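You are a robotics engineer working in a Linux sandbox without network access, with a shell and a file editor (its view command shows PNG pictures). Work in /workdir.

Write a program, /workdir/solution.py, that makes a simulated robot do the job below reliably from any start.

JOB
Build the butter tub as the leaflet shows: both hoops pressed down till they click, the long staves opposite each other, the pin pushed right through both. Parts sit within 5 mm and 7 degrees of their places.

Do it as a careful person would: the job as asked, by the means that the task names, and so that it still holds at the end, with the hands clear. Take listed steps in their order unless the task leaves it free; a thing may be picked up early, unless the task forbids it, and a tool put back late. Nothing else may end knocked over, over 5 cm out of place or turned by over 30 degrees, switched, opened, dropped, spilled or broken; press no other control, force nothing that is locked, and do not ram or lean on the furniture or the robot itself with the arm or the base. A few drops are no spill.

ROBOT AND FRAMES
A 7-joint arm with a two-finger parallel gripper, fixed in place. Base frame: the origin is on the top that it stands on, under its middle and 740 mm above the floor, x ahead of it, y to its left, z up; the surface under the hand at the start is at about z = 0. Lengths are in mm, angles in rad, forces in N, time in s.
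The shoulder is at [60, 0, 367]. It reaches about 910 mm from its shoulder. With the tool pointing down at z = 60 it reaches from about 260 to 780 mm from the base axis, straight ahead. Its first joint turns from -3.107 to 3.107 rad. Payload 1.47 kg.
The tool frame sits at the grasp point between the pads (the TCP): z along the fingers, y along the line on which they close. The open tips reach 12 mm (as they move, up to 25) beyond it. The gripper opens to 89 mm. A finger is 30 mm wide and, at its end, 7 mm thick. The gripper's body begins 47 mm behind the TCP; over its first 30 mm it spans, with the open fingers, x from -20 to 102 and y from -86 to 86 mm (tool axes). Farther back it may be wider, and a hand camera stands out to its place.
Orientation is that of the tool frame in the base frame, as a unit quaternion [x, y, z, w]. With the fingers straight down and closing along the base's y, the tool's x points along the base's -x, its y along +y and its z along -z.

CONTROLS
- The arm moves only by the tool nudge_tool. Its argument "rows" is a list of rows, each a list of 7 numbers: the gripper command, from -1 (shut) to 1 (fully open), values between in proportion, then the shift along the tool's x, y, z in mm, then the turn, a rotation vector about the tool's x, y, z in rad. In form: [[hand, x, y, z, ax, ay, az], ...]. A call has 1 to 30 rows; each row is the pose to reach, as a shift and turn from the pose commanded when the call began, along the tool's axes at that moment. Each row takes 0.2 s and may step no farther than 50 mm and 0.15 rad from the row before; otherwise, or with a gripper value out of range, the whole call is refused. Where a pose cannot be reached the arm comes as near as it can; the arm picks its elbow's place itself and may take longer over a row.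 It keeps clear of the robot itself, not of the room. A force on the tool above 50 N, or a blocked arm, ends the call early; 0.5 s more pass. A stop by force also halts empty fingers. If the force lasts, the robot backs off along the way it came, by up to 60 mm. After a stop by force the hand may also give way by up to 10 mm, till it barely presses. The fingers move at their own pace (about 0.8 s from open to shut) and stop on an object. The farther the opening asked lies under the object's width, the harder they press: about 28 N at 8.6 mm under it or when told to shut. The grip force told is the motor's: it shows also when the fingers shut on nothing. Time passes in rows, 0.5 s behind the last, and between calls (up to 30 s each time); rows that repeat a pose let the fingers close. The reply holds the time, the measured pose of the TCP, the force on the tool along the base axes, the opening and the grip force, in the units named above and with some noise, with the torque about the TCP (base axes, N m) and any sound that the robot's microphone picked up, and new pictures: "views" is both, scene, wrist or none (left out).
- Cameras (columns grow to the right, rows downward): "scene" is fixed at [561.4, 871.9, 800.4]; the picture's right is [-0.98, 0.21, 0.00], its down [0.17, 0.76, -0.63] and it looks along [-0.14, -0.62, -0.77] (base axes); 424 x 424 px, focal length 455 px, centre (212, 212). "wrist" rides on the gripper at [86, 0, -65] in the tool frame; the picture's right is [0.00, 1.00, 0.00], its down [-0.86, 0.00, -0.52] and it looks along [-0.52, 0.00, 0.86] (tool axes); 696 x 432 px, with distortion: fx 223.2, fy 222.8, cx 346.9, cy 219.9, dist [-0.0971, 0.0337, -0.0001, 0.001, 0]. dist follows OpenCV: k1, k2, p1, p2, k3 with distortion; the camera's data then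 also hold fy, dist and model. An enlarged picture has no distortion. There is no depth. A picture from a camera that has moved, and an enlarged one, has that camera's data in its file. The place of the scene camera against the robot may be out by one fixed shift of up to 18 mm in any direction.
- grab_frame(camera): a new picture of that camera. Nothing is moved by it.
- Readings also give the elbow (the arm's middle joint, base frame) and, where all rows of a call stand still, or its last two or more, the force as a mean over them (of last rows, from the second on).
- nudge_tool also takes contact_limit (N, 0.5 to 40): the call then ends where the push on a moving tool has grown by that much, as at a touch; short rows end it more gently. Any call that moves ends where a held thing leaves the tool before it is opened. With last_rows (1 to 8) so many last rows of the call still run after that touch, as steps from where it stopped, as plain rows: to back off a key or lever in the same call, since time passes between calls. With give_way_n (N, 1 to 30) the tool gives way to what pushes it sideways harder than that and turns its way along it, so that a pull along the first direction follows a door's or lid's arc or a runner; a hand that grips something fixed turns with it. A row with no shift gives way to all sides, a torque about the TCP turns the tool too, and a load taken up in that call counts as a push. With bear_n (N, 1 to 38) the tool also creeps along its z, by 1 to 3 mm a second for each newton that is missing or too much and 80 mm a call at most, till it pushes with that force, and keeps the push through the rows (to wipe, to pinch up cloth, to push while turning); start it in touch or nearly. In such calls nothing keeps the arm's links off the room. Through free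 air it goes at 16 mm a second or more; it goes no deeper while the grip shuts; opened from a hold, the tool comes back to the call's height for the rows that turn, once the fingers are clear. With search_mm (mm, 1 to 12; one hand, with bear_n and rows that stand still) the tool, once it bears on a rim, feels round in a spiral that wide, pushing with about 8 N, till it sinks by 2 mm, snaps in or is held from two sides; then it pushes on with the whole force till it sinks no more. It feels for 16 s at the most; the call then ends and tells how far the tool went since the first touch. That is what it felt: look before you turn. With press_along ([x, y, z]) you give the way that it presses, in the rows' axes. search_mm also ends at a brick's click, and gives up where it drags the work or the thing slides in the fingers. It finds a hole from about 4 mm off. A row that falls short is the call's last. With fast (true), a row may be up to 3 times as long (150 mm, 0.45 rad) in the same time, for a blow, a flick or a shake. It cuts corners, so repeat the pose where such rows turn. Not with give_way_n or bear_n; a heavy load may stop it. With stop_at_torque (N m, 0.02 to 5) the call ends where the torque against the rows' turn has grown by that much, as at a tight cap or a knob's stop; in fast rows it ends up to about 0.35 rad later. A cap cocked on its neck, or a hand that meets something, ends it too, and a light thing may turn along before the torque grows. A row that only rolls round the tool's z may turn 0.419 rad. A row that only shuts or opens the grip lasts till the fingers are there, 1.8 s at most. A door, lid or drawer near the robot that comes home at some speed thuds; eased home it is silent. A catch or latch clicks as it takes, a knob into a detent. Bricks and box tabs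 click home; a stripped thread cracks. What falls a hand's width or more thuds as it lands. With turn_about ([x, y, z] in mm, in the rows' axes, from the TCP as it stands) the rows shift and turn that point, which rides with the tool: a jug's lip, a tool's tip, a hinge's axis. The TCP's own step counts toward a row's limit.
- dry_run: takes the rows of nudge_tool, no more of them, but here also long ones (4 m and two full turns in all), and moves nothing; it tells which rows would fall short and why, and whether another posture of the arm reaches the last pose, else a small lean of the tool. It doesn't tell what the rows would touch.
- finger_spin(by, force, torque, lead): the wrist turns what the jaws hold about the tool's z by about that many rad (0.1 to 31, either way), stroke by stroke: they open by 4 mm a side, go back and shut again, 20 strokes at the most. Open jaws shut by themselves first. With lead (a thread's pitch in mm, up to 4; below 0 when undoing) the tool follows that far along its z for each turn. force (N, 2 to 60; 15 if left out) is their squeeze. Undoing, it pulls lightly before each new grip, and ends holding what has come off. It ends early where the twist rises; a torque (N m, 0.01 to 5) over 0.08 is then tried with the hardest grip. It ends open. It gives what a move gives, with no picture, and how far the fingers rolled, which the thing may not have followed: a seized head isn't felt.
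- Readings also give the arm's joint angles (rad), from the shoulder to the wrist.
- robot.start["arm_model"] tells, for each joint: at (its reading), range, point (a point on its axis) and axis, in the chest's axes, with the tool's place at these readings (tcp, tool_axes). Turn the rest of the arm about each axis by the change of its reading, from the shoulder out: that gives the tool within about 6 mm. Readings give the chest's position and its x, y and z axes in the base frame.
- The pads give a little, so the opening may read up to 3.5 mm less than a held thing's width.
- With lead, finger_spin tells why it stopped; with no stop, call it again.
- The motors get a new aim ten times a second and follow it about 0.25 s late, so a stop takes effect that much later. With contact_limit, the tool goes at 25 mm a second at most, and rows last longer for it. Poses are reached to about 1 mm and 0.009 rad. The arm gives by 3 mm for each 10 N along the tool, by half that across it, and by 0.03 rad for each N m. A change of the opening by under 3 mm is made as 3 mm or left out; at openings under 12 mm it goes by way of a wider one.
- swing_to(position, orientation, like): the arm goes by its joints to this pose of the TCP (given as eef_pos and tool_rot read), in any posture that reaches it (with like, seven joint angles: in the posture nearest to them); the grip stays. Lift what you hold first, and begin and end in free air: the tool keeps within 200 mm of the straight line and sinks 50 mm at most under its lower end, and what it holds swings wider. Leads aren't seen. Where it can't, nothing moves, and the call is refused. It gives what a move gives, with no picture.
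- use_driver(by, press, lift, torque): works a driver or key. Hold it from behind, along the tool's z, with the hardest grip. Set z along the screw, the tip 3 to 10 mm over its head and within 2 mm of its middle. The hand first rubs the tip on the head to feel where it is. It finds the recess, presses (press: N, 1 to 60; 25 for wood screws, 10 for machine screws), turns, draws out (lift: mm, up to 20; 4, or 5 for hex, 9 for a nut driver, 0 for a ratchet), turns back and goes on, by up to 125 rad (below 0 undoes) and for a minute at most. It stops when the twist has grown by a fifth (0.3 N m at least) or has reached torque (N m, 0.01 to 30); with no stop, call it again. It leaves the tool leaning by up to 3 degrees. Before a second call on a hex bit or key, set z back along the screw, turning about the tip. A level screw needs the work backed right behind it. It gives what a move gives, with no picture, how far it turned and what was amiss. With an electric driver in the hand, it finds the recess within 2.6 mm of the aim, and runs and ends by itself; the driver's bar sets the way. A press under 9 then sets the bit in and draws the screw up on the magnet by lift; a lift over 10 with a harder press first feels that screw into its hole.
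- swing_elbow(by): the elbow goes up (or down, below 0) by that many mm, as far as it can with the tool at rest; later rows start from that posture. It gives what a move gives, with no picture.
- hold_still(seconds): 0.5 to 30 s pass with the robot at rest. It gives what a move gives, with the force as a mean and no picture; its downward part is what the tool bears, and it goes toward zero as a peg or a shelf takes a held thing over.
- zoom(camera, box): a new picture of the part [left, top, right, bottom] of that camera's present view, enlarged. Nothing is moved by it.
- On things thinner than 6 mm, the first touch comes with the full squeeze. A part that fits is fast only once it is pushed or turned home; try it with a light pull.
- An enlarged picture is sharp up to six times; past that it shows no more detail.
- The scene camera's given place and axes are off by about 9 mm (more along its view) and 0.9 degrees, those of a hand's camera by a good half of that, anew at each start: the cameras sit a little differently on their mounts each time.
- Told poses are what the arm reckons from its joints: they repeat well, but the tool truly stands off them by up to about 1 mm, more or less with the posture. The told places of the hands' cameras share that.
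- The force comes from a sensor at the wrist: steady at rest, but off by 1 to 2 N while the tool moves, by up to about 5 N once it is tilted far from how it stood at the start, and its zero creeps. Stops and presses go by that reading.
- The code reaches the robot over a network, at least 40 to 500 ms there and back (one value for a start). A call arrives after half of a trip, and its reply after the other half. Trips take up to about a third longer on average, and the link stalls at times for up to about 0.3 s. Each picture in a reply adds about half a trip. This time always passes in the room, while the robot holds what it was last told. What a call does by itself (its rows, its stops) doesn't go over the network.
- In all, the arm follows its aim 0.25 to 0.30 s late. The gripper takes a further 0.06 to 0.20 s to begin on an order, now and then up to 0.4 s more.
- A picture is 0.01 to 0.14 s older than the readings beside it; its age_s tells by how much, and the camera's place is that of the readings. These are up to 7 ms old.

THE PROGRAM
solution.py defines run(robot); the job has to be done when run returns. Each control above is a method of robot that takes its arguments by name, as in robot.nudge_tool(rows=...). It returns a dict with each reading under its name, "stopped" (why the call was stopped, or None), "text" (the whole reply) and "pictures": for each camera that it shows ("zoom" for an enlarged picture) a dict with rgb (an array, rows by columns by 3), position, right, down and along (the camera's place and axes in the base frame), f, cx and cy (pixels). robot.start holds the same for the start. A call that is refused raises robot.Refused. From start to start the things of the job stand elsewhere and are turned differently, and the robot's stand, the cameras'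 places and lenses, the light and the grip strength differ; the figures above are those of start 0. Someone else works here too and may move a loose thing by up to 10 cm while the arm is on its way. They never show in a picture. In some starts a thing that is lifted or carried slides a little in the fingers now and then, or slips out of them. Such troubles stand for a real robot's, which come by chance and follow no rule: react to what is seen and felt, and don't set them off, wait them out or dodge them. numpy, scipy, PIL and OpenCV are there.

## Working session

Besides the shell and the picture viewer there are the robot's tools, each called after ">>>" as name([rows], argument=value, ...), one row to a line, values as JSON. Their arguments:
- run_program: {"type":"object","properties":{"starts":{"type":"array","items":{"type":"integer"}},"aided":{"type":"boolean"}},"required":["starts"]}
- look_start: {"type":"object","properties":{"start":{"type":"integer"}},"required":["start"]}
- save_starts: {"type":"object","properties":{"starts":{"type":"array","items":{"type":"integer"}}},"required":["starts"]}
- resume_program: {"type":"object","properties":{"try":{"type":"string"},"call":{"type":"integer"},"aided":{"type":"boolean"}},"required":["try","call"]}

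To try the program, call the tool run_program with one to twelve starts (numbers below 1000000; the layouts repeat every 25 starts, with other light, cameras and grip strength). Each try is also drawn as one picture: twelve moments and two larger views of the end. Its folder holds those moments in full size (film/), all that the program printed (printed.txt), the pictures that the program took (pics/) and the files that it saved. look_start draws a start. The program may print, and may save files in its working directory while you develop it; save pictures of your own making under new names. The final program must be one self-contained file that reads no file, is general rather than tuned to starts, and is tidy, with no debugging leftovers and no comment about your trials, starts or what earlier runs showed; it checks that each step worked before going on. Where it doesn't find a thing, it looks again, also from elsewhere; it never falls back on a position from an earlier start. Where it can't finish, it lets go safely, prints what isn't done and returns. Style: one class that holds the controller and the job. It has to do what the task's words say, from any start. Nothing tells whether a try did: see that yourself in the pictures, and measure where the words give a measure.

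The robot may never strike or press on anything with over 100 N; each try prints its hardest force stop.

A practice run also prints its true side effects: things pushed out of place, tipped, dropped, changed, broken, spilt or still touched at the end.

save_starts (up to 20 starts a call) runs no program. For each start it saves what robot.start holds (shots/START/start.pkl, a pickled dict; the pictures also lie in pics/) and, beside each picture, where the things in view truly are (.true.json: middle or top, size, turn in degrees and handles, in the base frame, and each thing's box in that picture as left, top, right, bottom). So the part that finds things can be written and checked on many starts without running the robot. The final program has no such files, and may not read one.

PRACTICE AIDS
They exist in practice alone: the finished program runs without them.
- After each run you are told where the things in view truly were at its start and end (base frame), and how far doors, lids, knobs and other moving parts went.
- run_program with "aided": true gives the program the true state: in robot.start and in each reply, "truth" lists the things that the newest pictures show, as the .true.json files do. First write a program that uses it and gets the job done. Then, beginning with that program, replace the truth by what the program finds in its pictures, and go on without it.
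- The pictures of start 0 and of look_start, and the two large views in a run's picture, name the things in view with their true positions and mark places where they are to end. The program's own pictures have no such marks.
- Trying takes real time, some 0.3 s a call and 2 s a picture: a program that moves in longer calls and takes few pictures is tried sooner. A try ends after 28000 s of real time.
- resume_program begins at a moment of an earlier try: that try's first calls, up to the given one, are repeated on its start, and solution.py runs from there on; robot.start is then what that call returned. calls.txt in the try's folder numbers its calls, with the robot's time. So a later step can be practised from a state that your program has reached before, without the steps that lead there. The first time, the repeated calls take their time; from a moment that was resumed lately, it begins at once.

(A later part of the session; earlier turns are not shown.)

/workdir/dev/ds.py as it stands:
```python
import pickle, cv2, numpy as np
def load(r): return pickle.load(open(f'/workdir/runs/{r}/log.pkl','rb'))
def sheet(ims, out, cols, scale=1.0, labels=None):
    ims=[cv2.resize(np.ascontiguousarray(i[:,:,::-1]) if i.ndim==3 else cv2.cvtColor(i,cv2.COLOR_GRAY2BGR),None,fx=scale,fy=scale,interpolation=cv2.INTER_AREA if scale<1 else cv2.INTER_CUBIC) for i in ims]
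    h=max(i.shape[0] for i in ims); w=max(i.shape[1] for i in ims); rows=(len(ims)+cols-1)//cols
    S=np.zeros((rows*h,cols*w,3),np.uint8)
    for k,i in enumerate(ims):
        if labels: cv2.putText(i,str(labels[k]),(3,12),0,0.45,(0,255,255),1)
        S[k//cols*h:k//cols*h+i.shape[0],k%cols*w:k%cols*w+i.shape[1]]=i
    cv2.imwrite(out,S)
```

```bash
cd /workdir; cat dev/src/c_vision.py dev/src/d_motion.py
```

```text
# ---------------------------------------------------------------- pictures

BINS = 12


class View:
    """An enlarged picture from the hand's camera, with the edges of the wood and copper in it."""

    def __init__(self, picture, tool, mount):
        self.hand = np.eye(4)
        self.hand[:3] = np.c_[picture["right"], picture["down"], picture["along"], place(tool)]
        self.pose = self.hand @ mount
        self.obstacles = []
        self.f, self.centre = picture["f"], np.array([picture["cx"], picture["cy"]]) - 0.5
        image = cv2.GaussianBlur(picture["rgb"].astype(np.float32), (0, 0), 1.1)
        self.size = np.array(image.shape[1::-1])
        self.warmth = (image[..., 0] - image[..., 2]) / (image[..., 0] + image[..., 2] + 30)
        light = cv2.GaussianBlur(image.mean(2), (0, 0), 4)[..., None] + 25
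        du, dv = (cv2.Sobel(image, cv2.CV_32F, k, 1 - k) / (8 * light) for k in (1, 0))
        doubled = ((du + 1j * dv) ** 2).mean(2)
        slope = 1e4 * np.sqrt(doubled)
        faint = max(70, 2.5 * np.median(abs(slope)))
        found = cv2.Canny(np.int16(slope.real), np.int16(slope.imag), faint, 1.8 * faint, L2gradient=True) > 0
        found &= cv2.dilate(self.warmth, np.ones((5, 5))) > 0.09
        angles = np.arctan2(*(cv2.GaussianBlur(part, (0, 0), 1) for part in (doubled.imag, doubled.real))) / 2
        self.pixels, self.angles = np.argwhere(found)[:, ::-1].astype(float), angles[found]
        self.by_table = cv2.erode(self.warmth, np.ones((7, 7)))[found] < 0.02
        self.tree = cKDTree(self.key(self.pixels, self.angles))
        alike = [found & (np.cos(2 * (angles - np.pi * k / BINS)) > 0.85) for k in range(BINS)]
        self.distance = np.array([cv2.distanceTransform(np.uint8(~mask), cv2.DIST_L2, 3) for mask in alike])

    @staticmethod
    def key(pixels, angles):
        return np.c_[pixels, 5 * np.cos(2 * angles), 5 * np.sin(2 * angles)]

    def relate(self, edges, poses):
        """The edge samples in the camera's frame, and the normals of the planes in which it sees them."""
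        seen = inv(self.pose) @ poses
        spin = seen[..., :3, :3].swapaxes(-1, -2)
        points = edges[:, :3] @ spin + seen[..., None, :3, 3]
        normals = np.cross(points, edges[:, 3:6] @ spin)
        if edges[:, 6].any():
            points += edges[:, 6:] * normals / norm(normals, axis=-1, keepdims=True)
        return points, normals

    def project(self, edges, poses):
        """Pixel, angle of the normal and mm per pixel of each edge sample, for one pose or a stack of them."""
        points, normals = self.relate(edges, poses)
        scale = np.maximum(points[..., 2], 1) / self.f
        return points[..., :2] / scale[..., None] + self.centre, np.arctan2(normals[..., 1], normals[..., 0]), scale

    def shows(self, pixels):
        return ((pixels > 2) & (pixels < self.size - 3)).all(-1)

    def on_plane(self, pixels, z):
        rays = np.c_[(pixels - self.centre) / self.f, np.ones(len(pixels))] @ self.pose[:3, :3].T
        return place(self.pose) + rays * ((z - self.pose[2, 3]) / np.minimum(rays[:, 2], -0.01))[:, None]

    def in_sight(self, thing, pose):
        """The thing's edge samples that nothing hides, itself included."""
        points, normals = self.relate(thing.edges, pose)
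        far = norm(points, axis=1)
        clear = self.shows(self.project(thing.edges, pose)[0]) & (norm(normals, axis=1) > 0.12 * far)
        steps = np.r_[1, 1.8, 2.5:200:2.5]
        path = apply(self.pose, points[clear, None] * np.maximum(1 - steps / far[clear, None], 0.1)[..., None])
        others = [(other, at) for other, at in self.obstacles if other is not thing and other not in thing.members]
        clear[clear] = ~np.any([other.contains(apply(inv(at), path)).any(1) for other, at in [(thing, pose), *others]], 0)
        return thing.edges[clear]

    def agreement(self, edges, poses, tolerance):
        """For each sample, from 0 to 1: how near it lies to an edge of the picture that runs its way."""
        pixels, angles, scale = self.project(edges, poses)
        u, v = np.moveaxis(np.clip(pixels + 0.5, 0, self.size - 1).astype(int), -1, 0)
        distance = self.distance[np.rint(angles * BINS / np.pi).astype(int) % BINS, v, u]
        return self.shows(pixels) * np.exp(-0.5 * (np.minimum(distance, 200) / np.hypot(tolerance / scale, 1)) ** 2)

    def gaps(self, edges, poses, reach):
        """In pixels, for each pose: how far the samples lie off the picture's edges that are near them in the first."""
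        pixels, angles, _ = self.project(edges, poses)
        distance, nearest = self.tree.query(self.key(pixels[0], angles[0]), distance_upper_bound=reach)
        near = np.isfinite(distance)
        return ((pixels[:, near] - self.pixels[nearest[near]]) * np.c_[np.cos(angles[0]), np.sin(angles[0])][near]).sum(-1)

    def woodenness(self, points, poses):
        """For each point, from 0 to 1: how much the picture shows wood or copper there rather than the table."""
        seen = inv(self.pose) @ poses
        points = points @ seen[..., :3, :3].swapaxes(-1, -2) + seen[..., None, :3, 3]
        pixels = points[..., :2] * self.f / np.maximum(points[..., 2:], 1) + self.centre
        u, v = np.moveaxis(np.clip(pixels + 0.5, 0, self.size - 1).astype(int), -1, 0)
        return np.where(self.shows(pixels), np.clip(self.warmth[v, u] / 0.12, 0, 1), 0.5)

    def guesses(self, edges, rest, near, reach):
        """Poses like the resting one that each lay some edge sample on an outline of the picture near the place."""
        offs = norm((self.on_plane(self.pixels, 10) - near)[:, :2], axis=1)
        picks = np.flatnonzero(self.by_table & (offs < reach + 70))
        picks = np.repeat(picks, min(60, 90000 // (len(picks) + 1)))
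        samples = carried(rest, edges[DICE.integers(len(edges), size=len(picks))])
        runs = np.c_[-np.sin(self.angles[picks]), np.cos(self.angles[picks])]
        here, ahead = (self.on_plane(self.pixels[picks] + k * runs, samples[:, 2]) for k in (0, 1))
        steps = np.zeros((len(picks), 6))
        steps[:, 5] = np.arctan2(*(ahead - here).T[1::-1]) - np.arctan2(samples[:, 4], samples[:, 3])
        steps[:, 5] += np.pi * DICE.integers(2, size=len(picks))
        steps[:, :3] = here - Rotation.from_rotvec(steps[:, 3:]).apply(samples[:, :3])
        poses = stepped(steps) @ rest
        return poses[norm(poses[:, :2, 3] - near[:2], axis=1) < reach]


def stepped(steps):
    """Poses for shifts and rotation vectors that come in rows of six."""
    poses = np.zeros((*steps.shape[:-1], 4, 4))
    poses[..., :3, :3] = Rotation.from_rotvec(steps[..., 3:].reshape(-1, 3)).as_matrix().reshape(*steps.shape[:-1], 3, 3)
    poses[..., :3, 3], poses[..., 3, 3] = steps[..., :3], 1
    return poses


def climb(sights, poses, spread, pivot, tolerance):
    """Lets each pose wander, by ever smaller steps, to where it agrees best; gives them with the best first."""
    for share in 0.62 ** np.arange(6):
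        steps = DICE.normal(size=(len(poses), 40, 6)) * spread * share
        steps[:, 0] = 0
        trials = poses[:, None] @ pivot @ stepped(steps) @ inv(pivot)
        scores = sum(view.agreement(edges, trials, tolerance * share).sum(-1) for view, edges in sights)
        poses = trials[np.arange(len(poses)), scores.argmax(1)]
    return poses[np.argsort(-scores.max(1))]


def refine(views, thing, pose, spread, pivot=np.eye(4)):
    """Draws the thing's edges onto those of the pictures. The spread tells how far it may shift along and turn
    about the axes of the pivot. Gives the pose and the share of its visible edges that the pictures bear out."""
    sights = [(view, view.in_sight(thing, pose)) for view in views]
    start, amounts, probes = pose @ pivot, np.zeros(6), 1e-3 * np.eye(7, 6, -1)
    for reach in (5, 5, 4, 4, 3, 3, 3, 3):
        poses = start @ stepped((amounts + probes) * spread) @ inv(pivot)
        gaps = np.hstack([view.gaps(edges, poses, reach) for view, edges in sights])
        slopes = (gaps[1:] - gaps[0]) / 1e-3
        weighted = 0.4 * slopes / (1 + (3 * gaps[0] / reach) ** 2)
        amounts -= np.linalg.solve(weighted @ slopes.T + np.eye(6), weighted @ gaps[0] + amounts)
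    pose = start @ stepped(amounts * spread) @ inv(pivot)
    shares = np.concatenate([view.agreement(edges, pose, 0.5) for view, edges in sights])
    return pose, shares.sum() / (len(shares) + 0.05 * len(thing.edges))


def refine_distinct(views, thing, poses, spread, pivot, count):
    """Refines the first few poses that differ from one another."""
    distinct = []
    for pose in poses:
        if all(norm(apply(pose - other, thing.edges[::25, :3]), axis=1).max() > 2 for other in distinct):
            distinct.append(pose)
    return [refine(views, thing, pose, spread, pivot) for pose in distinct[:count]]


def best(fits):
    return max(fits, key=lambda fit: fit[1], default=(None, 0))


def locate(views, thing, spread, pivot=np.eye(4)):
    """Finds a thing near where it is thought to be; gives what refine gives."""
    spread = np.array(spread, float)
    sights = [(view, DICE.permutation(view.in_sight(thing, thing.pose))[:150]) for view in views]
    seeds = thing.pose @ pivot @ stepped(DICE.normal(size=(24, 6)) * spread * 0.7) @ inv(pivot)
    poses = climb(sights, seeds, spread / 2, pivot, spread[:3].max() / 3)
    return best(refine_distinct(views, thing, [thing.pose, *poses], spread, pivot, 4))


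def search(view, thing, near, reach):
    """Finds a thing by shape and colour within reach of a place, standing as in one of its resting poses."""
    spread, fits = np.array([4, 4, 0, 0, 0, 0.05 * thing.turns]), []
    for rest in thing.rests:
        edges, inside, around = thing.looks(rest)

        def colour(poses, count):
            wood, more_wood = (view.woodenness(points[:count], poses).mean(-1) for points in (inside, around))
            return wood * (1 - more_wood)
        poses = view.guesses(edges, rest, near, reach)
        for count, keep in ((10, 6000), (60, 100)):
            merit = colour(poses, count) * view.agreement(edges[:count], poses, 3).sum(1)
            poses = poses[np.argsort(-merit)[:keep]]
        if len(poses):
            pivot = inv(rest) @ level(rest)
            poses = climb([(view, edges[:90])], poses, spread, pivot, 3)
            poses = poses[np.argsort(-colour(poses, 99) * view.agreement(edges, poses, 1).sum(1))]
            fits += [(pose, share * colour(pose, 300)) for pose, share in refine_distinct([view], thing, poses, spread, pivot, 5)]
    return best(fits)


def calibrate(views, thing):
    """From views of one thing on the table: how the camera sits off its told place, and the thing's pose."""
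    marks, sightings = thing.edges[::10], []
    for view in views:
        pose, _ = locate([view], thing, (10, 10, 6, 0.01, 0.01, 0.03))
        pose, share = refine([view], thing, pose, (8, 8, 8, 0.05, 0.05, 0.05))
        if share > 0.5:
            sightings.append((view, view.project(marks, pose)[0]))
    if len(sightings) < 4:
        raise Setback("the frame was not seen well enough to check the camera")

    def unpacked(values):
        return stepped(values[:6]), thing.pose @ shift(*values[6:8]) @ turn(z=values[8])

    def misfit(values):
        correction, pose = unpacked(values)
        return np.ravel([view.project(marks, view.pose @ inv(view.pose @ correction) @ pose)[0] - pixels
                         for view, pixels in sightings])
    return unpacked(least_squares(misfit, np.zeros(9), x_scale="jac", loss="soft_l1").x)

class TubBuilder:
    def __init__(self, robot):
        self.robot = robot
        self.hand = 1.0
        self.sounds = []
        self.holding = None
        self.held = None
        self.tub = None
        self.read(robot.start)
        self.back = bearing(self.tool)
        self.frame, self.bottom, self.stand = make_frame(), make_bottom(), make_stand()
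        self.wide = make_hoop("wide hoop", 68.5, 72.2, 28, wall=69.6, width=6.1, seat=13.4)
        self.narrow = make_hoop("narrow hoop", 65.0, 68.4, 19, wall=66.2, width=6.1, seat=95.0)
        self.staves = [make_stave(138 if k in (0, 3) else 100) for k in range(8)]
        self.lid, self.pin = make_lid(), make_pin()
        self.parts = [self.frame, self.bottom, self.stand, self.wide, self.narrow, self.lid, self.pin, *self.staves]
        self.stock, self.built, self.overviews = list(self.staves), [], []
        self.start_camera(robot.start["pictures"]["wrist"])

    # ------------------------------------------------------------ moving

    def read(self, reply):
        self.reply = reply
        self.tool = shift(*reply["eef_pos"])
        self.tool[:3, :3] = Rotation.from_quat(reply["tool_rot"]).as_matrix()
        self.joints = np.array(reply["joint angles"])
        self.opening = reply["opening"]
        self.sounds += [line for line in reply["text"].splitlines() if line.startswith("heard")]
        if self.holding:
            self.holding.pose = self.tool @ self.held

    def send(self, poses, **options):
        """Goes through the poses; tells whether nothing stopped the arm."""
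        for first in range(0, len(poses), 24):
            steps = [inv(self.tool) @ pose for pose in poses[first:first + 24]]
            rows = [[self.hand, *map(float, place(step)), *map(float, rotation_vector(step))] for step in steps]
            self.read(self.robot.nudge_tool(rows=rows, **options))
            if self.holding and (self.opening < self.holding.width - 4.5 or "left the tool" in self.reply["text"]):
                lost, self.holding = self.holding, None
                raise Setback(f"the {lost.name} slipped out")
            if self.reply["stopped"]:
                return False
        return True

    def line(self, goal, step=36.0, **options):
        change = inv(self.tool) @ goal
        travel, spin = place(change), rotation_vector(change)
        count = int(max(1, np.ceil(norm(travel) / step), np.ceil(norm(spin) / 0.12)))
        shares = np.arange(1, count + 1) / count
        return self.send([self.tool @ shift(*travel * s) @ turn(*spin * s) for s in shares], **options)

    def move(self, goal, step=36.0):
        if not self.line(goal, step) or norm(place(self.tool) - place(goal)) > 6:
            raise Setback("the arm did not get where it should")

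    def settle(self, goal, point=(0, 0, 0)):
        """Moves until the given point of the tool's frame is closely in place."""
        point = np.array(point, float)
        for _ in range(4):
            self.move(goal)
            if norm(apply(self.tool, point) - apply(goal, point)) < 0.6:
                break

    def touch(self, goal, force=4.0, step=5.0):
        """Goes gently toward the goal; tells whether it met something."""
        return not self.line(goal, step, contact_limit=force)

    def grip(self, width):
        self.hand = float(np.clip(width / 44.4 - 1, -1, 1))
        self.read(self.robot.nudge_tool(rows=[[self.hand, 0, 0, 0, 0, 0, 0]] * 2))

    def across(self, goal):
        """Goes round the robot's base to the goal, rolling the way that the last joint allows."""
        start = self.tool
        a0, a1 = (wrap(bearing(pose) - self.back) for pose in (start, goal))
        roll = self.joints[6] + a1 - a0
        spin = roll - wrap(roll - heading(goal) + heading(start))
        lean = rotation_vector(inv(start) @ turn(z=-spin) @ goal)
        t = np.linspace(0, 1, 400)
        r = 1 / ((1 - t) / radius(start) + t / radius(goal))
        least = least_radius(bearing(start) - heading(start) + t * (a1 - a0 - spin))
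        least = least if self.wrist() else np.maximum(least, 285)
        r = np.maximum(r, least - max(0, least[0] - r[0], least[-1] - r[-1]))
        a = self.back + a0 + t * (a1 - a0)
        path = np.c_[SHOULDER[0] + r * np.cos(a), r * np.sin(a), (1 - t) * start[2, 3] + t * goal[2, 3]]
        rows = np.maximum(norm(np.diff(path, axis=0), axis=1) / 38, max(abs(spin) + norm(lean), 0.01) / 0.12 / len(t))
        run = np.r_[0, np.cumsum(rows)]
        stops = np.searchsorted(run, np.linspace(0, run[-1], int(np.ceil(run[-1])) + 1)[1:] - 1e-9)
        poses = [moved_to(turn(z=t[k] * spin) @ start @ turn(*lean * t[k]), path[k]) for k in stops]
        if not self.send(poses) or norm(place(self.tool) - place(goal)) > 10:
            raise Setback("the arm did not get where it should")

    def ceiling(self, pose):
        """How high the tool may go there: the arm has its limits, and branches hang over the table's left end."""
        own = np.interp(radius(pose), *(([500, 545], [340, 240]) if self.wrist() else ([215, 280], [150, 340])))
        return own if self.tub is None else min(own, np.interp((inv(self.tub) @ pose)[0, 3], [-480, -410], [170, 340]))

    def travel(self, goal, height=260.0):
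        """Rises to the height, crosses over and comes down at the goal."""
        if gap(self.tool, goal) < 40:
            height = max(goal[2, 3], self.tool[2, 3])
        if min(height, self.ceiling(self.tool)) > self.tool[2, 3] + 3:
            self.move(at_height(self.tool, min(height, self.ceiling(self.tool))))
        self.across(at_height(goal, max(min(height, self.ceiling(goal)), goal[2, 3])))
        if self.tool[2, 3] > goal[2, 3] + 2:
            self.move(goal)

    def wrist(self):
        """0 with the wrist as usual; 1 or -1 with it flipped, which suits work near the base, and the
        elbow out to the right or to the left."""
        return int(np.sign(self.joints[4])) if abs(self.joints[4]) > QUARTER else 0

    @staticmethod
    def strain(pose, wrist):
        """How near a pose comes to the arm's limits and to the robot's own body."""
        r, z, off = radius(pose), pose[2, 3], bearing(pose) - heading(pose)
        if wrist:
            first_joint = bearing(pose) - wrist * np.interp(r, [200, 480], [2.1, 1.1])
            reach = max(0, np.interp(z, [30, 100], [215, 140]) - r, 3 * (r - 520)) + 100 * max(0, abs(first_joint) - 2.3)
            reach += 4 + 0.5 * abs(first_joint)
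        else:
            elbow_near_pole = -1.5 < bearing(pose) < 0
            reach = max(0, 2 * ((290 if z < 100 or elbow_near_pole else 250) - r), r - 705)
        roll = max(0, abs(wrap(off + (np.pi + 0.75) * wrist)) - (2.2 if wrist else 2.4))
        hand = apply(pose, np.array([[100.0, 0, -46], [-50, 0, -60], [0, 45, -30], [0, -45, -30]]))
        return (reach + 40 * roll + 600 * max(0, roll - 0.5) + 2 * max(0, least_radius(off) - r)
                + 3 * max(0, 30 - plate_gap(hand).min()))

    def easiest(self, options):
        """Of (cost, tool poses, plan) options, the one that is easiest on the arm: (effort, wrist, plan)."""
        now = self.wrist()
        return min(((cost + sum(self.strain(pose, wrist) for pose in poses) + 12 * abs(wrist - now), wrist, plan)
                    for cost, poses, plan in options for wrist in (0, 1, -1)), key=lambda choice: choice[0])

    def choose(self, options):
        """Gives the easiest plan and, the hand being empty, sets the wrist for it."""
        effort, wrist, plan = self.easiest(options)
        self.note('choose', effort, wrist)
        if wrist * self.wrist() < 0:
            self.set_wrist(0)
        if wrist != self.wrist() or not wrist and abs(self.joints[4]) > 0.8:
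            self.set_wrist(wrist)
        return plan

    def set_wrist(self, wrist):
        """Swings the arm into the posture, high over the table's back with the tool leant outward."""
        angle = float(wrap(self.back))
        upright = polar(angle, 500, 420, -QUARTER)
        pose = upright @ turn(x=0.7)
        self.travel(pose, 270)
        like = [angle, -0.33, 0, 2.45, 0, 0.3, 1.57]
        if wrist:
            like = [angle - 1.5 * wrist, 0.22, 1.75 * wrist, 1.88, 2.6 * wrist, -0.63, 0.5 * wrist - 1.57]
        orientation = Rotation.from_matrix(pose[:3, :3]).as_quat().tolist()
        self.read(self.robot.swing_to(position=place(pose).tolist(), orientation=orientation, like=like))
        self.move(polar(angle, 380, 340, -QUARTER))

    def load(self):
        self.read(self.robot.hold_still(seconds=0.5))
        return np.r_[self.reply["wrist_force"], self.reply["moment"]]

    def press(self, roll_axis=np.zeros(3)):
        """Presses down ever harder, giving way sideways and about the axis; tells whether it clicked."""
        self.sounds.clear()
        idle, load, start = self.load(), np.zeros(6), self.tool
        slant = UP + 0.3 * way(bearing(self.tool))
        sunk = 0.0
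        while not any("snap" in sound for sound in self.sounds) and load[2] < 37 and sunk < 26:
            sink = 1.5 if load[2] < 3 else 1.8
            sunk += sink
            drift = 0.3 * load[:3] * (1, 1, 0) - sink * (slant if load[2] > 1.5 else UP)
            roll = 0.03 * roll_axis * (load[3:] @ roll_axis - 0.006 * load[2])
            if not self.line(moved_to(turn(*roll) @ self.tool, place(self.tool) + drift)):
                break
            load = self.load() - idle
            self.note('press', self.tool[2, 3], load.round(2))
        self.line(shift(*(slant * max(load[2], 0) / 2.6 + 3 * UP)) @ self.tool, step=5)
        self.move(raised(start, 45))
        return any("snap" in sound for sound in self.sounds)
```

```bash
cd /workdir; cat dev/src/e_eyes.py dev/src/f_job.py
```

```text
    # ------------------------------------------------------------ seeing

    def start_camera(self, picture):
        self.lens = picture
        told = np.eye(4)
        told[:3] = np.c_[picture["right"], picture["down"], picture["along"], picture["position"]]
        self.camera = inv(self.tool) @ told
        self.mount = inv(moved_to(told, place(self.tool))) @ told

    def look(self, thing=None, margin=15.0):
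        """A picture from the hand: all that it sees, or the thing with a margin round it."""
        size = np.array(self.lens["rgb"].shape[1::-1])
        box = np.r_[0, 0, size]
        if thing:
            points = apply(inv(self.tool @ self.camera) @ thing.pose, thing.edges[:, :3])
            depth = np.maximum(points[:, 2:], 20)
            square = np.minimum(((points[:, :2] / depth) ** 2).sum(1, keepdims=True), 3)
            bent = points[:, :2] * (1 + self.lens["dist"][0] * square + self.lens["dist"][1] * square ** 2)
            low, high = ((bent + m) * self.lens["f"] / depth + (self.lens["cx"], self.lens["cy"]) for m in (-margin, margin))
            box = np.r_[np.clip(low.min(0), 0, size - 60), np.clip(high.max(0), 60, size)]
        reply = self.robot.zoom(camera="wrist", box=box.astype(float).tolist())
        view = View(reply["pictures"]["zoom"], self.tool, self.mount)
        view.obstacles = [(make_fingers(self.opening), self.tool)]
        view.obstacles += [(part, part.pose) for part in (make_plate(), *self.parts) if part.pose is not None]
        self.note('look', view, reply, thing)
        return view

    def survey(self):
        """Finds the frame with the tub's bottom, checks the camera on it, and takes left and right from the stand."""
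        self.frame.pose = self.bottom.pose = np.eye(4)
        base = assembly(self.frame, self.bottom)
        self.frame.pose = self.bottom.pose = None
        self.move(at_height(self.tool, 320))
        for swing in (0, -0.9, 0.9, -1.7, 1.7):
            self.across(polar(self.back + swing, 350, 320))
            base.pose, merit = search(self.look(), base, place(self.tool), 450)
            self.note('frame merit', merit)
            if merit > 0.2:
                break
        else:
            raise Setback("the tub's bottom is nowhere to be seen")
        self.back, r = bearing(base.pose), max(radius(base.pose), 300)
        self.set_wrist(0)
        views = []
        for swing, z, roll in ((-0.7, 320, 0), (-0.2, 250, -1.9), (0, 190, -0.8), (0, 190, 0.8), (0.2, 250, 1.9), (0.7, 320, 0)):
            self.travel(polar(self.back + swing, r + 80 * abs(swing), z, roll), z)
            views.append(self.look(base, 20))
            if z > 300:
                self.overviews.append(self.look())
        correction, pose = calibrate(views, base)
        self.note('mount', place(correction), rotation_vector(correction) * 1000)
        self.mount, self.camera = self.mount @ correction, self.camera @ correction
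        for view in views + self.overviews:
            view.pose = view.pose @ correction
        self.frame.pose = pose
        self.bottom.pose, _ = refine(views, self.bottom, pose, (1, 1, 0, 0, 0, 0))
        self.tub = self.bottom.pose
        self.find(self.stand)
        self.tub = min((self.tub @ turn(z=k * QUARTER) for k in range(4)), key=lambda tub: (inv(tub) @ self.stand.pose)[0, 3])
        self.back = heading(self.tub) + QUARTER

    def stocked_stand(self, pose):
        """The stand at this pose, taken as one thing with the staves that are still in it."""
        self.stand.pose = pose
        for stave in self.stock:
            stave.pose = pose @ SLOTS[self.staves.index(stave)] @ shift(1, 0, 8)
        return assembly(self.stand, *self.stock)

    def look_over(self, spot, height):
        """Takes the empty hand to where it sees the spot well."""
        poses = [polar(bearing(spot), r, height, roll) for r in range(260, 660, 20) for roll in (-QUARTER, QUARTER)]
        pose = self.choose([(0.15 * gap(pose, spot) + abs(wrap(heading(pose) - heading(self.tool))), [pose], pose)
                            for pose in poses])
        self.travel(at_height(pose, min(height, self.ceiling(pose))))

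    def find(self, thing):
        """Looks for a thing where it was last seen, then all over the table."""
        shape = thing
        last = thing.pose
        if thing is self.stand:
            shape = self.stocked_stand(np.eye(4))
            for part in shape.members:
                part.pose = None
        if last is None:
            last, merit = best(search(view, shape, place(view.pose), 450) for view in self.overviews)
            self.note('guess', thing.name, merit)
            last = last if merit > 0.2 else None
        spots = [self.tub @ shift(x, y) for x in (-480, -240, 200, 400) for y in (-100, 80)]
        spots.sort(key=lambda spot: -min(gap(spot, view.pose) for view in self.overviews) if last is None else gap(spot, last))
        if last is not None:
            spots.insert(0, last)
        height = 270 if thing is self.stand else 200
        for spot in spots:
            self.look_over(spot, height)
            self.overviews = [*self.overviews[-5:], self.look()]
            pose, merit = search(self.overviews[-1], shape, place(spot), 280)
            self.note('search', thing.name, merit)
            if merit > 0.17:
                if gap(pose, spot) > 110:
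                    self.look_over(pose, height)
                if self.confirm(thing, shape, pose):
                    return
        thing.pose = None
        raise Setback(f"the {thing.name} is nowhere to be seen")

    def confirm(self, thing, shape, pose):
        """Takes a closer look at a likely place, weighing the thing against what it could be mistaken for."""
        shape.pose = pose
        view = self.look(shape, 20)
        rivals = [pose @ turn(z=np.pi)] if thing in (self.stand, self.pin) else []
        if thing is self.pin:
            eye = place(view.pose)
            for rest in thing.rests:
                point = eye + (place(pose) - eye) * (rest[2, 3] - eye[2]) / (pose[2, 3] - eye[2])
                rivals.append(moved_to(level(pose) @ rest, point))
        fits = []
        for shape.pose in (pose, *rivals):
            fits.append(locate([view], shape, (4, 4, 0, 0, 0, 0.03 * shape.turns), inv(shape.pose) @ level(shape.pose)))
        shape.pose, share = best(fits)
        self.note('confirm', thing.name, [round(f[1], 2) for f in fits])
        if thing is self.wide or thing is self.narrow:
            other = copy(self.narrow if thing is self.wide else self.wide)
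            other.pose, other.members = thing.pose, [thing]
            self.note('other hoop', locate([view], other, (4, 4, 0, 0, 0, 0))[1])
            if locate([view], other, (4, 4, 0, 0, 0, 0))[1] > share:
                return False
        if thing is self.stand:
            self.stocked_stand(shape.pose)
        return share > 0.5

    def track(self, thing):
        """Looks again at a thing that the hand is nearing."""
        view, spread = self.look(thing), 5
        if thing in self.stock:
            pose, share = locate([view], self.stocked_stand(self.stand.pose), (4, 4, 0, 0, 0, 0.02))
            self.stocked_stand(pose if share > 0.45 else self.stand.pose)
            view.obstacles = [(part, at if part.pose is None else part.pose) for part, at in view.obstacles]
            spread = 1.5
            self.note('stand share', share)
        pose, share = locate([view], thing, (spread, spread, 0, 0, 0, 0.04 * thing.turns), inv(thing.pose) @ level(thing.pose))
        self.note('track', thing, pose, share)
        if share < 0.5:
            raise Setback(f"the {thing.name} is no longer where it was")
        thing.pose = pose

    def check_hold(self):
        """Sees how the held thing lies between the pads; tells whether it has slid."""
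        thing, pivot = self.holding, inv(self.held)
        view = self.look(thing, 25)
        steady = refine([view], thing, thing.pose, (0.5, 0.5, 0.5, 0.005, 0.005, 0.005), pivot)
        shifted = locate([view], thing, (5, 0.5, 8, 0.01, 0.1, 0.01), pivot)
        slid = shifted[1] > steady[1] + 0.07
        pose, share = shifted if slid else steady
        self.note('hold', thing, pose, share, steady[1], shifted[1])
        if share < 0.4:
            raise Setback(f"the {thing.name} does not lie in the hand as it should")
        thing.pose, self.held = pose, inv(self.tool) @ pose
        return slid

    def sight_tub(self):
        """How far the tub is off its known place as the arm now stands: the arm's errors vary with its posture."""
        tub = assembly(self.bottom, self.frame, *self.built)
        pose, share = refine([self.look(tub, 5)], tub, tub.pose, (1, 1, 0, 0, 0, 0))
        self.note('tub', (inv(self.tub) @ pose)[:2, 3], share)
        return pose @ inv(tub.pose) if share > 0.4 else np.eye(4)

    def inspect(self, thing, spread=(2, 2, 1, 0.01, 0.01, 0.02)):
        """Checks that a thing just let go is where it was put."""
        pose, share = locate([self.look(thing)], thing, spread)
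        self.note('inspect', thing, pose, share)
        if share < 0.45 or norm(place(pose) - place(thing.pose)) > 6:
            raise Setback(f"the {thing.name} did not stay where it was put")
        thing.pose = pose

    def free_spot(self):
        """Bare table for the pin to lie on, clear of what is tall and within easy reach."""
        patch = np.array([(x, y, 0.0) for x in range(-110, 121, 10) for y in range(-40, 41, 10)])
        spots = np.array([self.tub @ shift(x, y) for x in range(-460, 461, 20) for y in range(-180, 161, 20)])
        cover = np.min([view.woodenness(patch, spots) for view in self.overviews[-3:]], axis=0).mean(1)
        tall = cKDTree(np.vstack([apply(part.pose, part.edges[:, :3])[:, :2] for part in (self.stand, self.frame)]))

        def cost(k):
            ends = [spots[k] @ shift(x) for x in (-30, 80, 170)]
            points = np.array([place(end) for end in ends])
            x, y = (inv(self.tub) @ spots[k])[:2, 3]
            reach = sum(max(0, 320 - radius(end), radius(end) - 500) for end in ends[:2])
            crowding = max(0, 95 - tall.query(points[:, :2])[0].min()) + max(0, 60 - plate_gap(points).min())
            by_leaflet = max(0, min(y - 60, 330 - x))
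            return 3000 * cover[k] + reach + 3 * (crowding + by_leaflet) + 0.03 * np.hypot(x - 250, y)
        k = min(range(len(spots)), key=cost)
        self.note('spot', (inv(self.tub) @ spots[k])[:2, 3], cost(k), cover[k], radius(spots[k]))
        return spots[k]
    # ------------------------------------------------------------ handling

    @staticmethod
    def within_reach(pose):
        """The tool pose, leant outward as far as a distant place asks."""
        for lean in np.arange(0, 0.6, 0.02):
            out = radius(pose) - 76 * np.cos(lean) - 247 * np.sin(lean)
            up = pose[2, 3] + 247 * np.cos(lean) - 76 * np.sin(lean) - SHOULDER[2]
            if np.hypot(out, up) < 638:
                break
        return moved_to(turn(*np.cross(way(bearing(pose)), UP) * lean) @ pose, place(pose))

    def take(self, thing, grasp, opening):
        """Grips the thing at a tool pose given in its own frame, looking at it on the way down."""
        def target():
            return self.within_reach(level(thing.pose @ shift(*place(grasp))) @ moved_to(grasp, np.zeros(3)))
        clear = thing.height + 32 - grasp[2, 3]
        self.grip(opening)
        self.travel(raised(target(), clear + 55))
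        self.track(thing)
        self.move(raised(target(), clear))
        self.track(thing)
        self.settle(raised(target(), clear))
        if self.touch(target(), step=8):
            raise Setback(f"the fingers met something on the way to the {thing.name}")
        self.grip(0)
        if abs(self.opening - thing.width) > 2:
            raise Setback(f"the fingers did not close on the {thing.name}")
        self.held = inv(self.tool) @ thing.pose
        self.holding = thing
        self.centre_in_pads(inv(grasp))

    def centre_in_pads(self, nominal):
        """The pads square the thing up; only its place and pitch between them are its own."""
        change = self.held @ inv(nominal)
        self.held = shift(change[0, 3], 0, change[2, 3]) @ turn(y=rotation_vector(change)[1]) @ nominal
        self.holding.pose = self.tool @ self.held

    def aim(self, goal):
        """The tool pose that puts the held thing at the goal."""
        return goal @ inv(self.held)

    def carry(self, goal, height):
        """Takes the held thing over to the goal, with its origin at this height on the way."""
        self.travel(self.aim(goal), height + self.tool[2, 3] - self.holding.pose[2, 3])
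        self.check_hold()

    def lower(self, goal, force=4.0, beyond=3.0):
        """Sets the held thing down; gives how far above the goal it came to rest."""
        self.touch(self.aim(raised(goal, -beyond)), force)
        return self.holding.pose[2, 3] - goal[2, 3]

    def release(self, goal, margin=10.0, rise=70.0):
        thing, self.holding = self.holding, None
        thing.pose = goal
        self.grip(self.opening + margin)
        self.move(raised(self.tool, rise))

    def lift(self, by):
        self.move(raised(self.tool, 26), step=8)
        outline, out = apply(self.holding.pose, self.holding.edges[:, :3]), way(bearing(self.holding.pose))
        clear = next(d for d in range(0, 400, 5) if plate_gap(outline * (1, 1, 0) + d * out).min() > 12)
        if clear:
            self.move(shift(*clear * out) @ self.tool, step=15)
        self.move(raised(self.tool, by - 26))
        self.check_hold()

    # ------------------------------------------------------------ the job

    def set_hoop(self, hoop):
        self.find(hoop)
        options = []
        for a in np.radians(np.arange(0, 360, 30)):
            for roll in (QUARTER, -QUARTER):
                grasp = shift(hoop.wall, 0, hoop.height + (9 if hoop is self.wide else 15)) @ turn(z=roll) @ DOWN
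                pose = moved_to(self.tub @ turn(z=a), place(hoop.pose))
                for b in (0, -0.8, 0.8):
                    goal = self.tub @ turn(z=QUARTER + b) @ shift(z=hoop.seat)
                    cost = 10 * abs(wrap(a - 1)) + 5 * abs(b) + 30 * max(0, -(inv(self.tub) @ goal @ grasp)[0, 0])
                    options.append((cost, [pose @ grasp, goal @ grasp], (pose, grasp, goal)))
        hoop.pose, grasp, goal = self.choose(options)
        self.take(hoop, grasp, 36)
        self.held = inv(grasp)
        self.lift(90)
        top = 30 if hoop is self.wide else 154
        self.carry(at_height(goal, top + 35), 200)
        goal = self.sight_tub() @ goal
        self.settle(self.aim(at_height(goal, top + 6)), place(self.held))
        proud = self.lower(goal, beyond=1.0 if hoop is self.wide else -9)
        self.note('hoop proud', proud)
        if proud > (3 if hoop is self.wide else 12):
            raise Setback(f"the {hoop.name} caught on the way down")
        self.release(goal, 8)
        self.inspect(hoop, (2, 2, 1, 0.01, 0.01, 0))
        self.built.append(hoop)

    def pin_options(self, along, goals, reaches=(0,)):
        """Ways to take the pin at this place along it and bring it to one of the goals."""
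        point = shift(along, 0, 17.7 if along > 70 else max(19, 26 - (self.pin.pose @ shift(along))[2, 3]))
        grasps = [point @ turn(z=roll) @ DOWN for roll in ((0,) if along > 70 else (0, np.pi))]
        return [(rank + 3 * k, [self.pin.pose @ grasp] + [goal @ shift(out) @ grasp for out in reaches], (grasp, goal))
                for rank, goal in enumerate(goals) for k, grasp in enumerate(grasps)]

    def take_pin(self, options):
        grasp, goal = self.choose(options)
        self.pin.width = 16.3 if grasp[0, 3] > 70 else 7.1
        self.take(self.pin, grasp, 32)
        self.lift(60)
        return goal

    def park_pin(self, alongs):
        """Lays the pin on a free part of the table, its head to the right."""
        spot = self.spot @ PIN_ON_TABLE
        self.take_pin([option for along in alongs for option in self.pin_options(along, [spot])])
        self.carry(raised(spot, 45), 200)
        self.lower(spot, 2.5)
        self.release(spot, 22, 80)

    def fetch_pin(self, *plan):
        """Takes the pin for the plan, by way of a nearer place if no one posture suits both ends."""
        self.find(self.pin)
        self.spot = self.free_spot()
        if self.easiest(self.pin_options(*plan))[0] > 60:
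            self.park_pin((-15, -70, 80))
            self.find(self.pin)
        return self.take_pin(self.pin_options(*plan))

    def click_wide(self):
        """The pin, laid across the hoop, brings the fingertips' push to both its sides."""
        across = shift(15, 0, self.wide.seat + self.wide.height + 4)
        goal = self.fetch_pin(-15, [self.tub @ turn(z=a) @ across for a in (0.5, -0.5, 1.2)])
        self.carry(raised(goal, 35), 200)
        self.settle(self.aim(raised(goal, 8)))
        self.lower(goal, 2)
        self.release(goal, 13, 60)
        self.inspect(self.pin, (3, 3, 0, 0, 0, 0.03))
        self.grip(0)
        middle = self.pin.pose @ shift((inv(self.pin.pose) @ self.tub)[0, 3])
        self.settle(moved_to(level(self.tool) @ DOWN, place(middle) + 31.5 * UP))
        clicked = self.press()
        self.pin.pose = raised(self.pin.pose, -1.4 * clicked)
        self.park_pin([-15])
        if not clicked:
            raise Setback("the wide hoop did not click")
        self.wide.pose = at_height(self.wide.pose, 12)

    def set_stave(self, angle):
        goal = self.tub @ turn(z=angle) @ shift(STAVE_RADIUS, 0, 16)
        length = 138 if abs(np.sin(angle)) < 0.1 else 100
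        if self.stand_in_doubt:
            self.find(self.stand)
        options = []
        for stave in self.stock:
            if stave.height == length:
                for roll in (QUARTER, -QUARTER):
                    grasp = shift(0, 0, 94 if length == 100 else 125) @ turn(z=roll) @ DOWN
                    if length == 138:
                        grasp = shift(-1.5) @ grasp
                    cost = -0.1 * radius(stave.pose) * (np.sign(radius(goal) - radius(self.tub)) if length == 138 else 1)
                    options.append((cost, [stave.pose @ grasp, goal @ grasp], (stave, grasp)))
        stave, grasp = self.choose(options)
        stave.width = 13.0 if length == 100 else 10.0
        self.stand_in_doubt = True
        self.take(stave, grasp, 27)
        self.stand_in_doubt = False
        self.stock.remove(stave)
        self.lift(135)
        self.carry(goal @ shift(12, 0, 165), 185)
        if self.touch(self.aim(goal @ shift(12, 0, 36)), step=10):
            raise Setback("the stave met something on the way down")
        goal = self.sight_tub() @ goal
        self.check_hold()
        self.settle(self.aim(goal @ shift(5, 0, 32)), place(self.held))
        self.settle(self.aim(goal @ shift(-0.5, 0, 29)), place(self.held))
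        proud = self.lower(goal, 5, 4)
        if proud > 1.5:
            self.note('first', proud, self.reply['wrist_force'])
            self.check_hold()
            proud = self.lower(goal, 10, 5)
        self.note('stave proud', proud, self.reply['wrist_force'])
        if proud > 12:
            raise Setback("the stave caught on the way down")
        self.release(goal, 11, 215 - self.tool[2, 3])
        self.built.append(stave)
        self.inspect(stave)

    def click_narrow(self):
        """One finger presses on the near rim, the other on the pin, whose head lies on the far rim."""
        across = shift(0.8, 0, 121.3) @ turn(y=-0.021)
        goal = self.fetch_pin(0, [self.tub @ turn(z=a * QUARTER) @ across for a in (1, 0.5, 1.5, -0.5)])
        self.carry(raised(goal, 65), 200)
        goal = self.sight_tub() @ goal
        bar = goal @ inv(across)
        self.settle(self.aim(raised(goal, 12)))
        self.lower(goal, 2)
        self.release(goal, 11, 60)
        self.inspect(self.pin, (3, 3, 0, 0, 0, 0.03))
        self.note('pin on narrow', (inv(bar) @ self.pin.pose)[:3, 3])
        options = []
        for side in (1, -1):
            finger = bar @ turn(z=0.366 * side) @ shift(-69.1, 0, 114.4) @ turn(z=-0.106 * side)
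            for roll in (QUARTER, -QUARTER):
                pose = finger @ turn(y=-np.radians(7.3)) @ shift(47.9, 0, 12) @ turn(z=roll) @ DOWN
                options.append((0, [pose], (pose, -finger[:3, 1])))
        pose, axis = self.choose(options)
        self.travel(raised(pose, 55), 200)
        self.grip(89)
        self.move(raised(pose, 12))
        self.settle(raised(pose, 4), (0, 0, 12))
        clicked = self.press(axis)
        self.pin.pose = raised(self.pin.pose, -1.5 * clicked)
        self.park_pin([0])
        if not clicked:
            raise Setback("the narrow hoop did not click")
        self.narrow.pose = at_height(self.narrow.pose, 93.5)

    def draw_lid_nearer(self):
        """Slides a distant lid in under the fingertips, which rest on its top beside the cleats."""
        outward = shift(*place(self.lid.pose)) @ turn(z=bearing(self.lid.pose))
        sides = [self.lid.pose @ shift(x) for x in (36, -36)]
        start = moved_to(outward @ turn(z=-QUARTER) @ DOWN, place(min(sides, key=radius)) + 41 * UP)
        start = moved_to(self.lid.pose @ turn(z=QUARTER) @ DOWN, place(start))
        if abs(wrap(heading(start) - bearing(start))) > QUARTER:
            start = start @ turn(z=np.pi)
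        self.choose([(0, [start], None)])
        self.grip(0)
        self.travel(self.within_reach(raised(start, 50)))
        self.track(self.lid)
        self.touch(raised(self.within_reach(start), -6), 3)
        pull = way(bearing(start)) * (680 - radius(self.lid.pose))
        self.move(shift(*pull) @ raised(self.tool, -1), step=10)
        self.note('drag', self.reply['wrist_force'])
        self.move(raised(self.tool, 60))
        self.lid.pose = shift(*pull) @ self.lid.pose
        self.find(self.lid)

    def set_lid(self):
        self.find(self.lid)
        if radius(self.lid.pose) > 705:
            self.draw_lid_nearer()
        options = []
        for roll in (QUARTER, -QUARTER):
            grasp = shift(z=44) @ turn(z=roll) @ DOWN
            for goal in (self.tub @ shift(z=110), self.tub @ shift(z=110) @ turn(z=np.pi)):
                options.append((0, [self.lid.pose @ grasp, goal @ grasp], (grasp, goal)))
        grasp, goal = self.choose(options)
        self.take(self.lid, grasp, 36)
        self.lift(70)
        self.carry(raised(goal, 75), 190)
        goal = self.sight_tub() @ goal
        self.settle(self.aim(raised(goal, 48)), place(self.held))
        proud = self.lower(goal)
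        self.note('lid proud', proud)
        if proud > 3:
            raise Setback("the lid caught on the way down")
        self.release(goal, 16)
        self.inspect(self.lid)
        self.built.append(self.lid)

    def pin_line(self):
        """Where the pin belongs, from the holes of the long staves as they stand."""
        view, holes = self.look(assembly(self.lid, *self.built[1:3])), []
        for stave in self.built[1:3]:
            pose, share = locate([view], stave, (1, 2, 0, 0.005, 0.005, 0.02))
            self.note('ear', stave, pose, share)
            holes.append(apply(pose if share > 0.4 else stave.pose, HOLE_HEIGHT * UP))
        return shift(*np.mean(holes, axis=0)) @ turn(z=np.arctan2(*(holes[0] - holes[1])[1::-1])) @ shift(0.5)

    def set_pin(self):
        goal = self.fetch_pin(82, [self.line_of_holes], (0, 175))
        self.carry(goal @ shift(178), 190)
        tip = apply(self.held, np.array([-94.5, 0, 0]))
        self.settle(self.aim(goal @ shift(166)), tip)
        for out in (135, 50, 0):
            if self.touch(self.aim(goal @ shift(out)), 4):
                break
        short = (inv(goal) @ self.pin.pose)[0, 3]
        self.note('pin short', short, self.reply['wrist_force'])
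        if short > 4:
            raise Setback("the pin caught on the way in")
        self.release(goal, 14)
        self.inspect(self.pin)

    def recover(self):
        if self.holding:
            raise Setback("holding")
        self.grip(max(self.opening, 20))
        self.move(raised(self.tool, 70))

    def attempt(self, step, *arguments):
        for tries_left in (2, 1, 0):
            try:
                return step(*arguments)
            except (Setback, self.robot.Refused) as setback:
                print(setback)
                if not tries_left:
                    raise
                self.recover()

    def build(self):
        self.survey()
        self.stand_in_doubt = False
        self.attempt(self.set_hoop, self.wide)
        self.attempt(self.click_wide)
        for angle in (0, 180, 90, 45, 135, -90, -45, -135):
            self.attempt(self.set_stave, np.radians(angle))
        self.attempt(self.set_hoop, self.narrow)
        self.attempt(self.click_narrow)
        self.attempt(self.set_lid)
        self.line_of_holes = self.pin_line()
        self.attempt(self.set_pin)
```

```bash
cd /workdir; cat dev/src/z_dev.py; cat dev/lab.py; ls runs | tail -15; ls dev
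```

```text
import pickle, traceback, builtins, time
np.set_printoptions(precision=1, suppress=True, linewidth=170)
LINES = []
def print(*a): LINES.append(' '.join(map(str, a)))
class Dev(TubBuilder):
    def __init__(self, robot):
        self.log = []; self.truth = []; self.calls = 0
        super().__init__(robot)
    def true_of(self, thing, pose):
        ts = sorted([t for t in self.truth if t['name'] == thing.name], key=lambda t: norm((t['centre'] - place(pose))[:2]))
        if not ts: return ''
        t = ts[0]; mid = np.array([-1.0, 0, thing.height / 2]) if thing.name.endswith('stave') else np.array([0, 0, 0 if thing is self.pin else thing.height / 2])
        e = pose[:3, :3].T @ (apply(pose, mid) - t['centre'])
        return f"err {e} tilt {np.degrees(np.arccos(min(1, pose[2, 2]))):.0f}/{t['tilt']}" + (' BAD' if norm(e) > 3 else '')
    def note(self, *a):
        if a[0] == 'look':
            view, reply, thing = a[1:]; self.truth = reply.get('truth', []); p = dict(reply['pictures']['zoom'])
            p['rgb'] = cv2.imencode('.png', p['rgb'])[1]
            self.log.append(dict(name=thing and thing.name, index=self.parts.index(thing) if thing in self.parts else None, pic=p, truth=self.truth, tool=self.tool, opening=self.opening, mount=self.mount,
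                poses=[p.pose for p in self.parts], held=self.held if self.holding else None, tub=self.tub, joints=self.joints, kind=traceback.extract_stack()[-3].name, clock=self.reply['clock']))
            return
        if len(a) > 2 and isinstance(a[1], Part):
            thing, pose = a[1:3]; d = inv(thing.pose) @ pose
            a = (a[0], thing.name, 'd', place(d), np.degrees(rotation_vector(d)), *[round(float(x), 2) for x in a[3:]], self.true_of(thing, pose))
        print(f'  [{len(self.log) - 1} t{self.reply["clock"]:.0f}]', *[round(float(x), 2) if isinstance(x, float) else x for x in a])
    def read(self, reply):
        super().read(reply)
        for l in reply['text'].split('\n'):
            if l.startswith(('heard', 'out of')) or l.startswith('stopped') and 'as was asked' not in l: print('   !!', l[:200], place(self.tool), self.joints, self.opening)
    def set_wrist(self, f):
        super().set_wrist(f); print('  wrist', f, self.joints)
    def check_hold(self):
        slid = super().check_hold()
        if slid: print('EVENT slide', self.holding.name)
        return slid
def run(robot):
    b = Dev(robot)
    try: b.build(); print('DONE', b.reply['clock'])
    except Setback as e:
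        print('FAILED', e); b.look(); print('TRUTH', robot.grab_frame(camera='scene').get('truth'))
    except Exception: print('CRASH', traceback.format_exc())
    pickle.dump(dict(start={k: v for k, v in robot.start.items()}, log=b.log), open('log.pkl', 'wb'))
    open('log.txt', 'w').write('\n'.join(LINES) + '\n'); builtins.print([l[:60] for l in LINES if l.startswith(('FAIL', 'DONE', 'CRASH'))])
from ds import *
import glob,time
np.set_printoptions(precision=2,suppress=True,linewidth=170)
for f in ('a_head','b_shapes','c_vision'): exec(compile(open(f'/workdir/dev/src/{f}.py').read(),f,'exec'))
def told_mount(d):
    p=d['start']['pictures']['wrist']; T=np.eye(4); T[:3]=np.c_[p['right'],p['down'],p['along'],p['position']]
    tool=shift(*d['start']['eef_pos']); tool[:3,:3]=Rotation.from_quat(d['start']['tool_rot']).as_matrix()
    M=inv(tool)@T; M[:3,:3]=Rotation.from_matrix(M[:3,:3]).as_matrix(); return M
def flat(p):
    if 'dist' not in p: return p
    K=np.array([[p['f'],0,p['cx']-.5],[0,p['fy'],p['cy']-.5],[0,0,1]]); N=K.copy(); N[0,0]=N[1,1]=f=205
    return dict(p,rgb=cv2.undistort(p['rgb'],K,np.array(p['dist']),None,N),f=f)
def edgepic(v,rgb):
    im=(rgb*0.7).astype(np.uint8); q=v.pixels.astype(int); im[q[:,1],q[:,0]]=(255,255,255); return im
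def start_mount(d):
    p=d['start']['pictures']['wrist']; R=np.c_[p['right'],p['down'],p['along']]
    return shift(*R.T@(np.array(p['position'])-d['start']['eef_pos']))
def parts():
    return [make_frame(),make_bottom(),make_stand(),make_hoop("wide hoop",68.5,72.2,28),make_hoop("narrow hoop",65.0,68.4,19),make_lid(),make_pin(),*[make_stave(138 if k in (0,3) else 100) for k in range(8)]]
def view_of(e,mount,P=None):
    p=flat(e['pic']); v=View(p,e['tool'],mount); v.rgb=p['rgb']; v.obstacles=[(make_fingers(e['opening']),e['tool'])]
    if P:
        for q,pose in zip(P,e['poses']): q.pose=pose
        v.obstacles+=[(q,q.pose) for q in P if q.pose is not None]
    return v
def overlay(v,items,sc=1.0,box=None):
    im=cv2.resize(v.rgb,None,fx=sc,fy=sc,interpolation=cv2.INTER_CUBIC)
    for thing,pose in items:
        ed=v.in_sight(thing,pose); u=v.project(ed,pose)[0]; a=v.agreement(ed,pose,.5)
        for p,g in zip(u,a): cv2.circle(im,tuple(np.int32(((p+.5)*sc-.5)*16)),15,(0,255,0) if g>.5 else (255,0,255),-1,cv2.LINE_AA,4)
    return im
def calibrate(views,base,mount):
    sets=[]
    for v in views:
        pose,s=search(v,base,[np.eye(4)]) if 0 else locate([v],base,(10,10,6,.01,.01,.03))
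        pose,s=refine([v],base,pose,np.array([5,5,5,.03,.03,.03]))
        sets.append((v,v.project(base.edges[::10],pose)[0],s))
    def misfit(x):
        out=[]
        for v,u,s in sets:
            v.pose=v.hand@mount@stepped(x[:6]); out.append(v.project(base.edges[::10],base.pose@shift(*x[6:8])@turn(z=x[8]))[0]-u)
        return np.ravel(out)
    r=least_squares(misfit,np.zeros(9),x_scale='jac'); misfit(r.x)
    base.pose=base.pose@shift(*r.x[6:8])@turn(z=r.x[8])
    return mount@stepped(r.x[:6]),r,[s for _,_,s in sets]
def true_bottom(d):
    t=[t for e in d['log'] for t in e['truth'] if t['name']=='tub bottom'][0]; return shift(*t['centre'][:2])@turn(z=np.radians(t['yaw']))
RUNS=['046_start28','046_start49','046_start40','045_start29','040_start27','041_start30','043_start33']
MOUNTS=pickle.load(open('/workdir/dev/mounts.pkl','rb'))
def true_pose(thing,t):
    c,a=np.array(t['centre']),np.radians(t['yaw'])
    if 'hoop' in thing.name: return shift(*c[:2],t['foot_top_z'][0])
    if 'pin' in thing.name: return shift(*c)@turn(z=a)@turn(y=-.028 if c[2]<10 else -.021 if 110<c[2]<128 else 0)
    if thing.name.endswith('stave'): return shift(*c[:2],t['foot_top_z'][0])@turn(z=a-QUARTER)@shift(1.0)
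    return shift(*c[:2],t['foot_top_z'][0])@turn(z=a)
def mine(thing,ts):
    ts=sorted([t for t in ts if t['name']==thing.name],key=lambda t:norm((t['centre']-place(thing.pose))[:2])); return ts[0] if ts else None
042_start28
042_start29
043_start28
043_start29
043_start33
044_start28
045_start28
045_start29
046_start28
046_start40
046_start49
047_start51
047_start53
048_start51
049_start51
D10.npy
__pycache__
a.png
aided1.py
b.png
base.py
c.png
d.png
ds.py
hand.py
k1.py
kin.py
lab.py
lay.py
leaf.py
lid.pkl
m1.py
m2.py
m3.py
m4.py
mk.sh
mount.py
mounts.pkl
o.png
set10.pkl
set10b.pkl
shapefit.py
sheet.py
sheet0.png
sheet1.png
src
sum.sh
t10.py
t11.py
t2.py
t3.py
t4.py
t5.py
t6.py
t7.py
t8.py
t9.py
tab.py
vis.py
```

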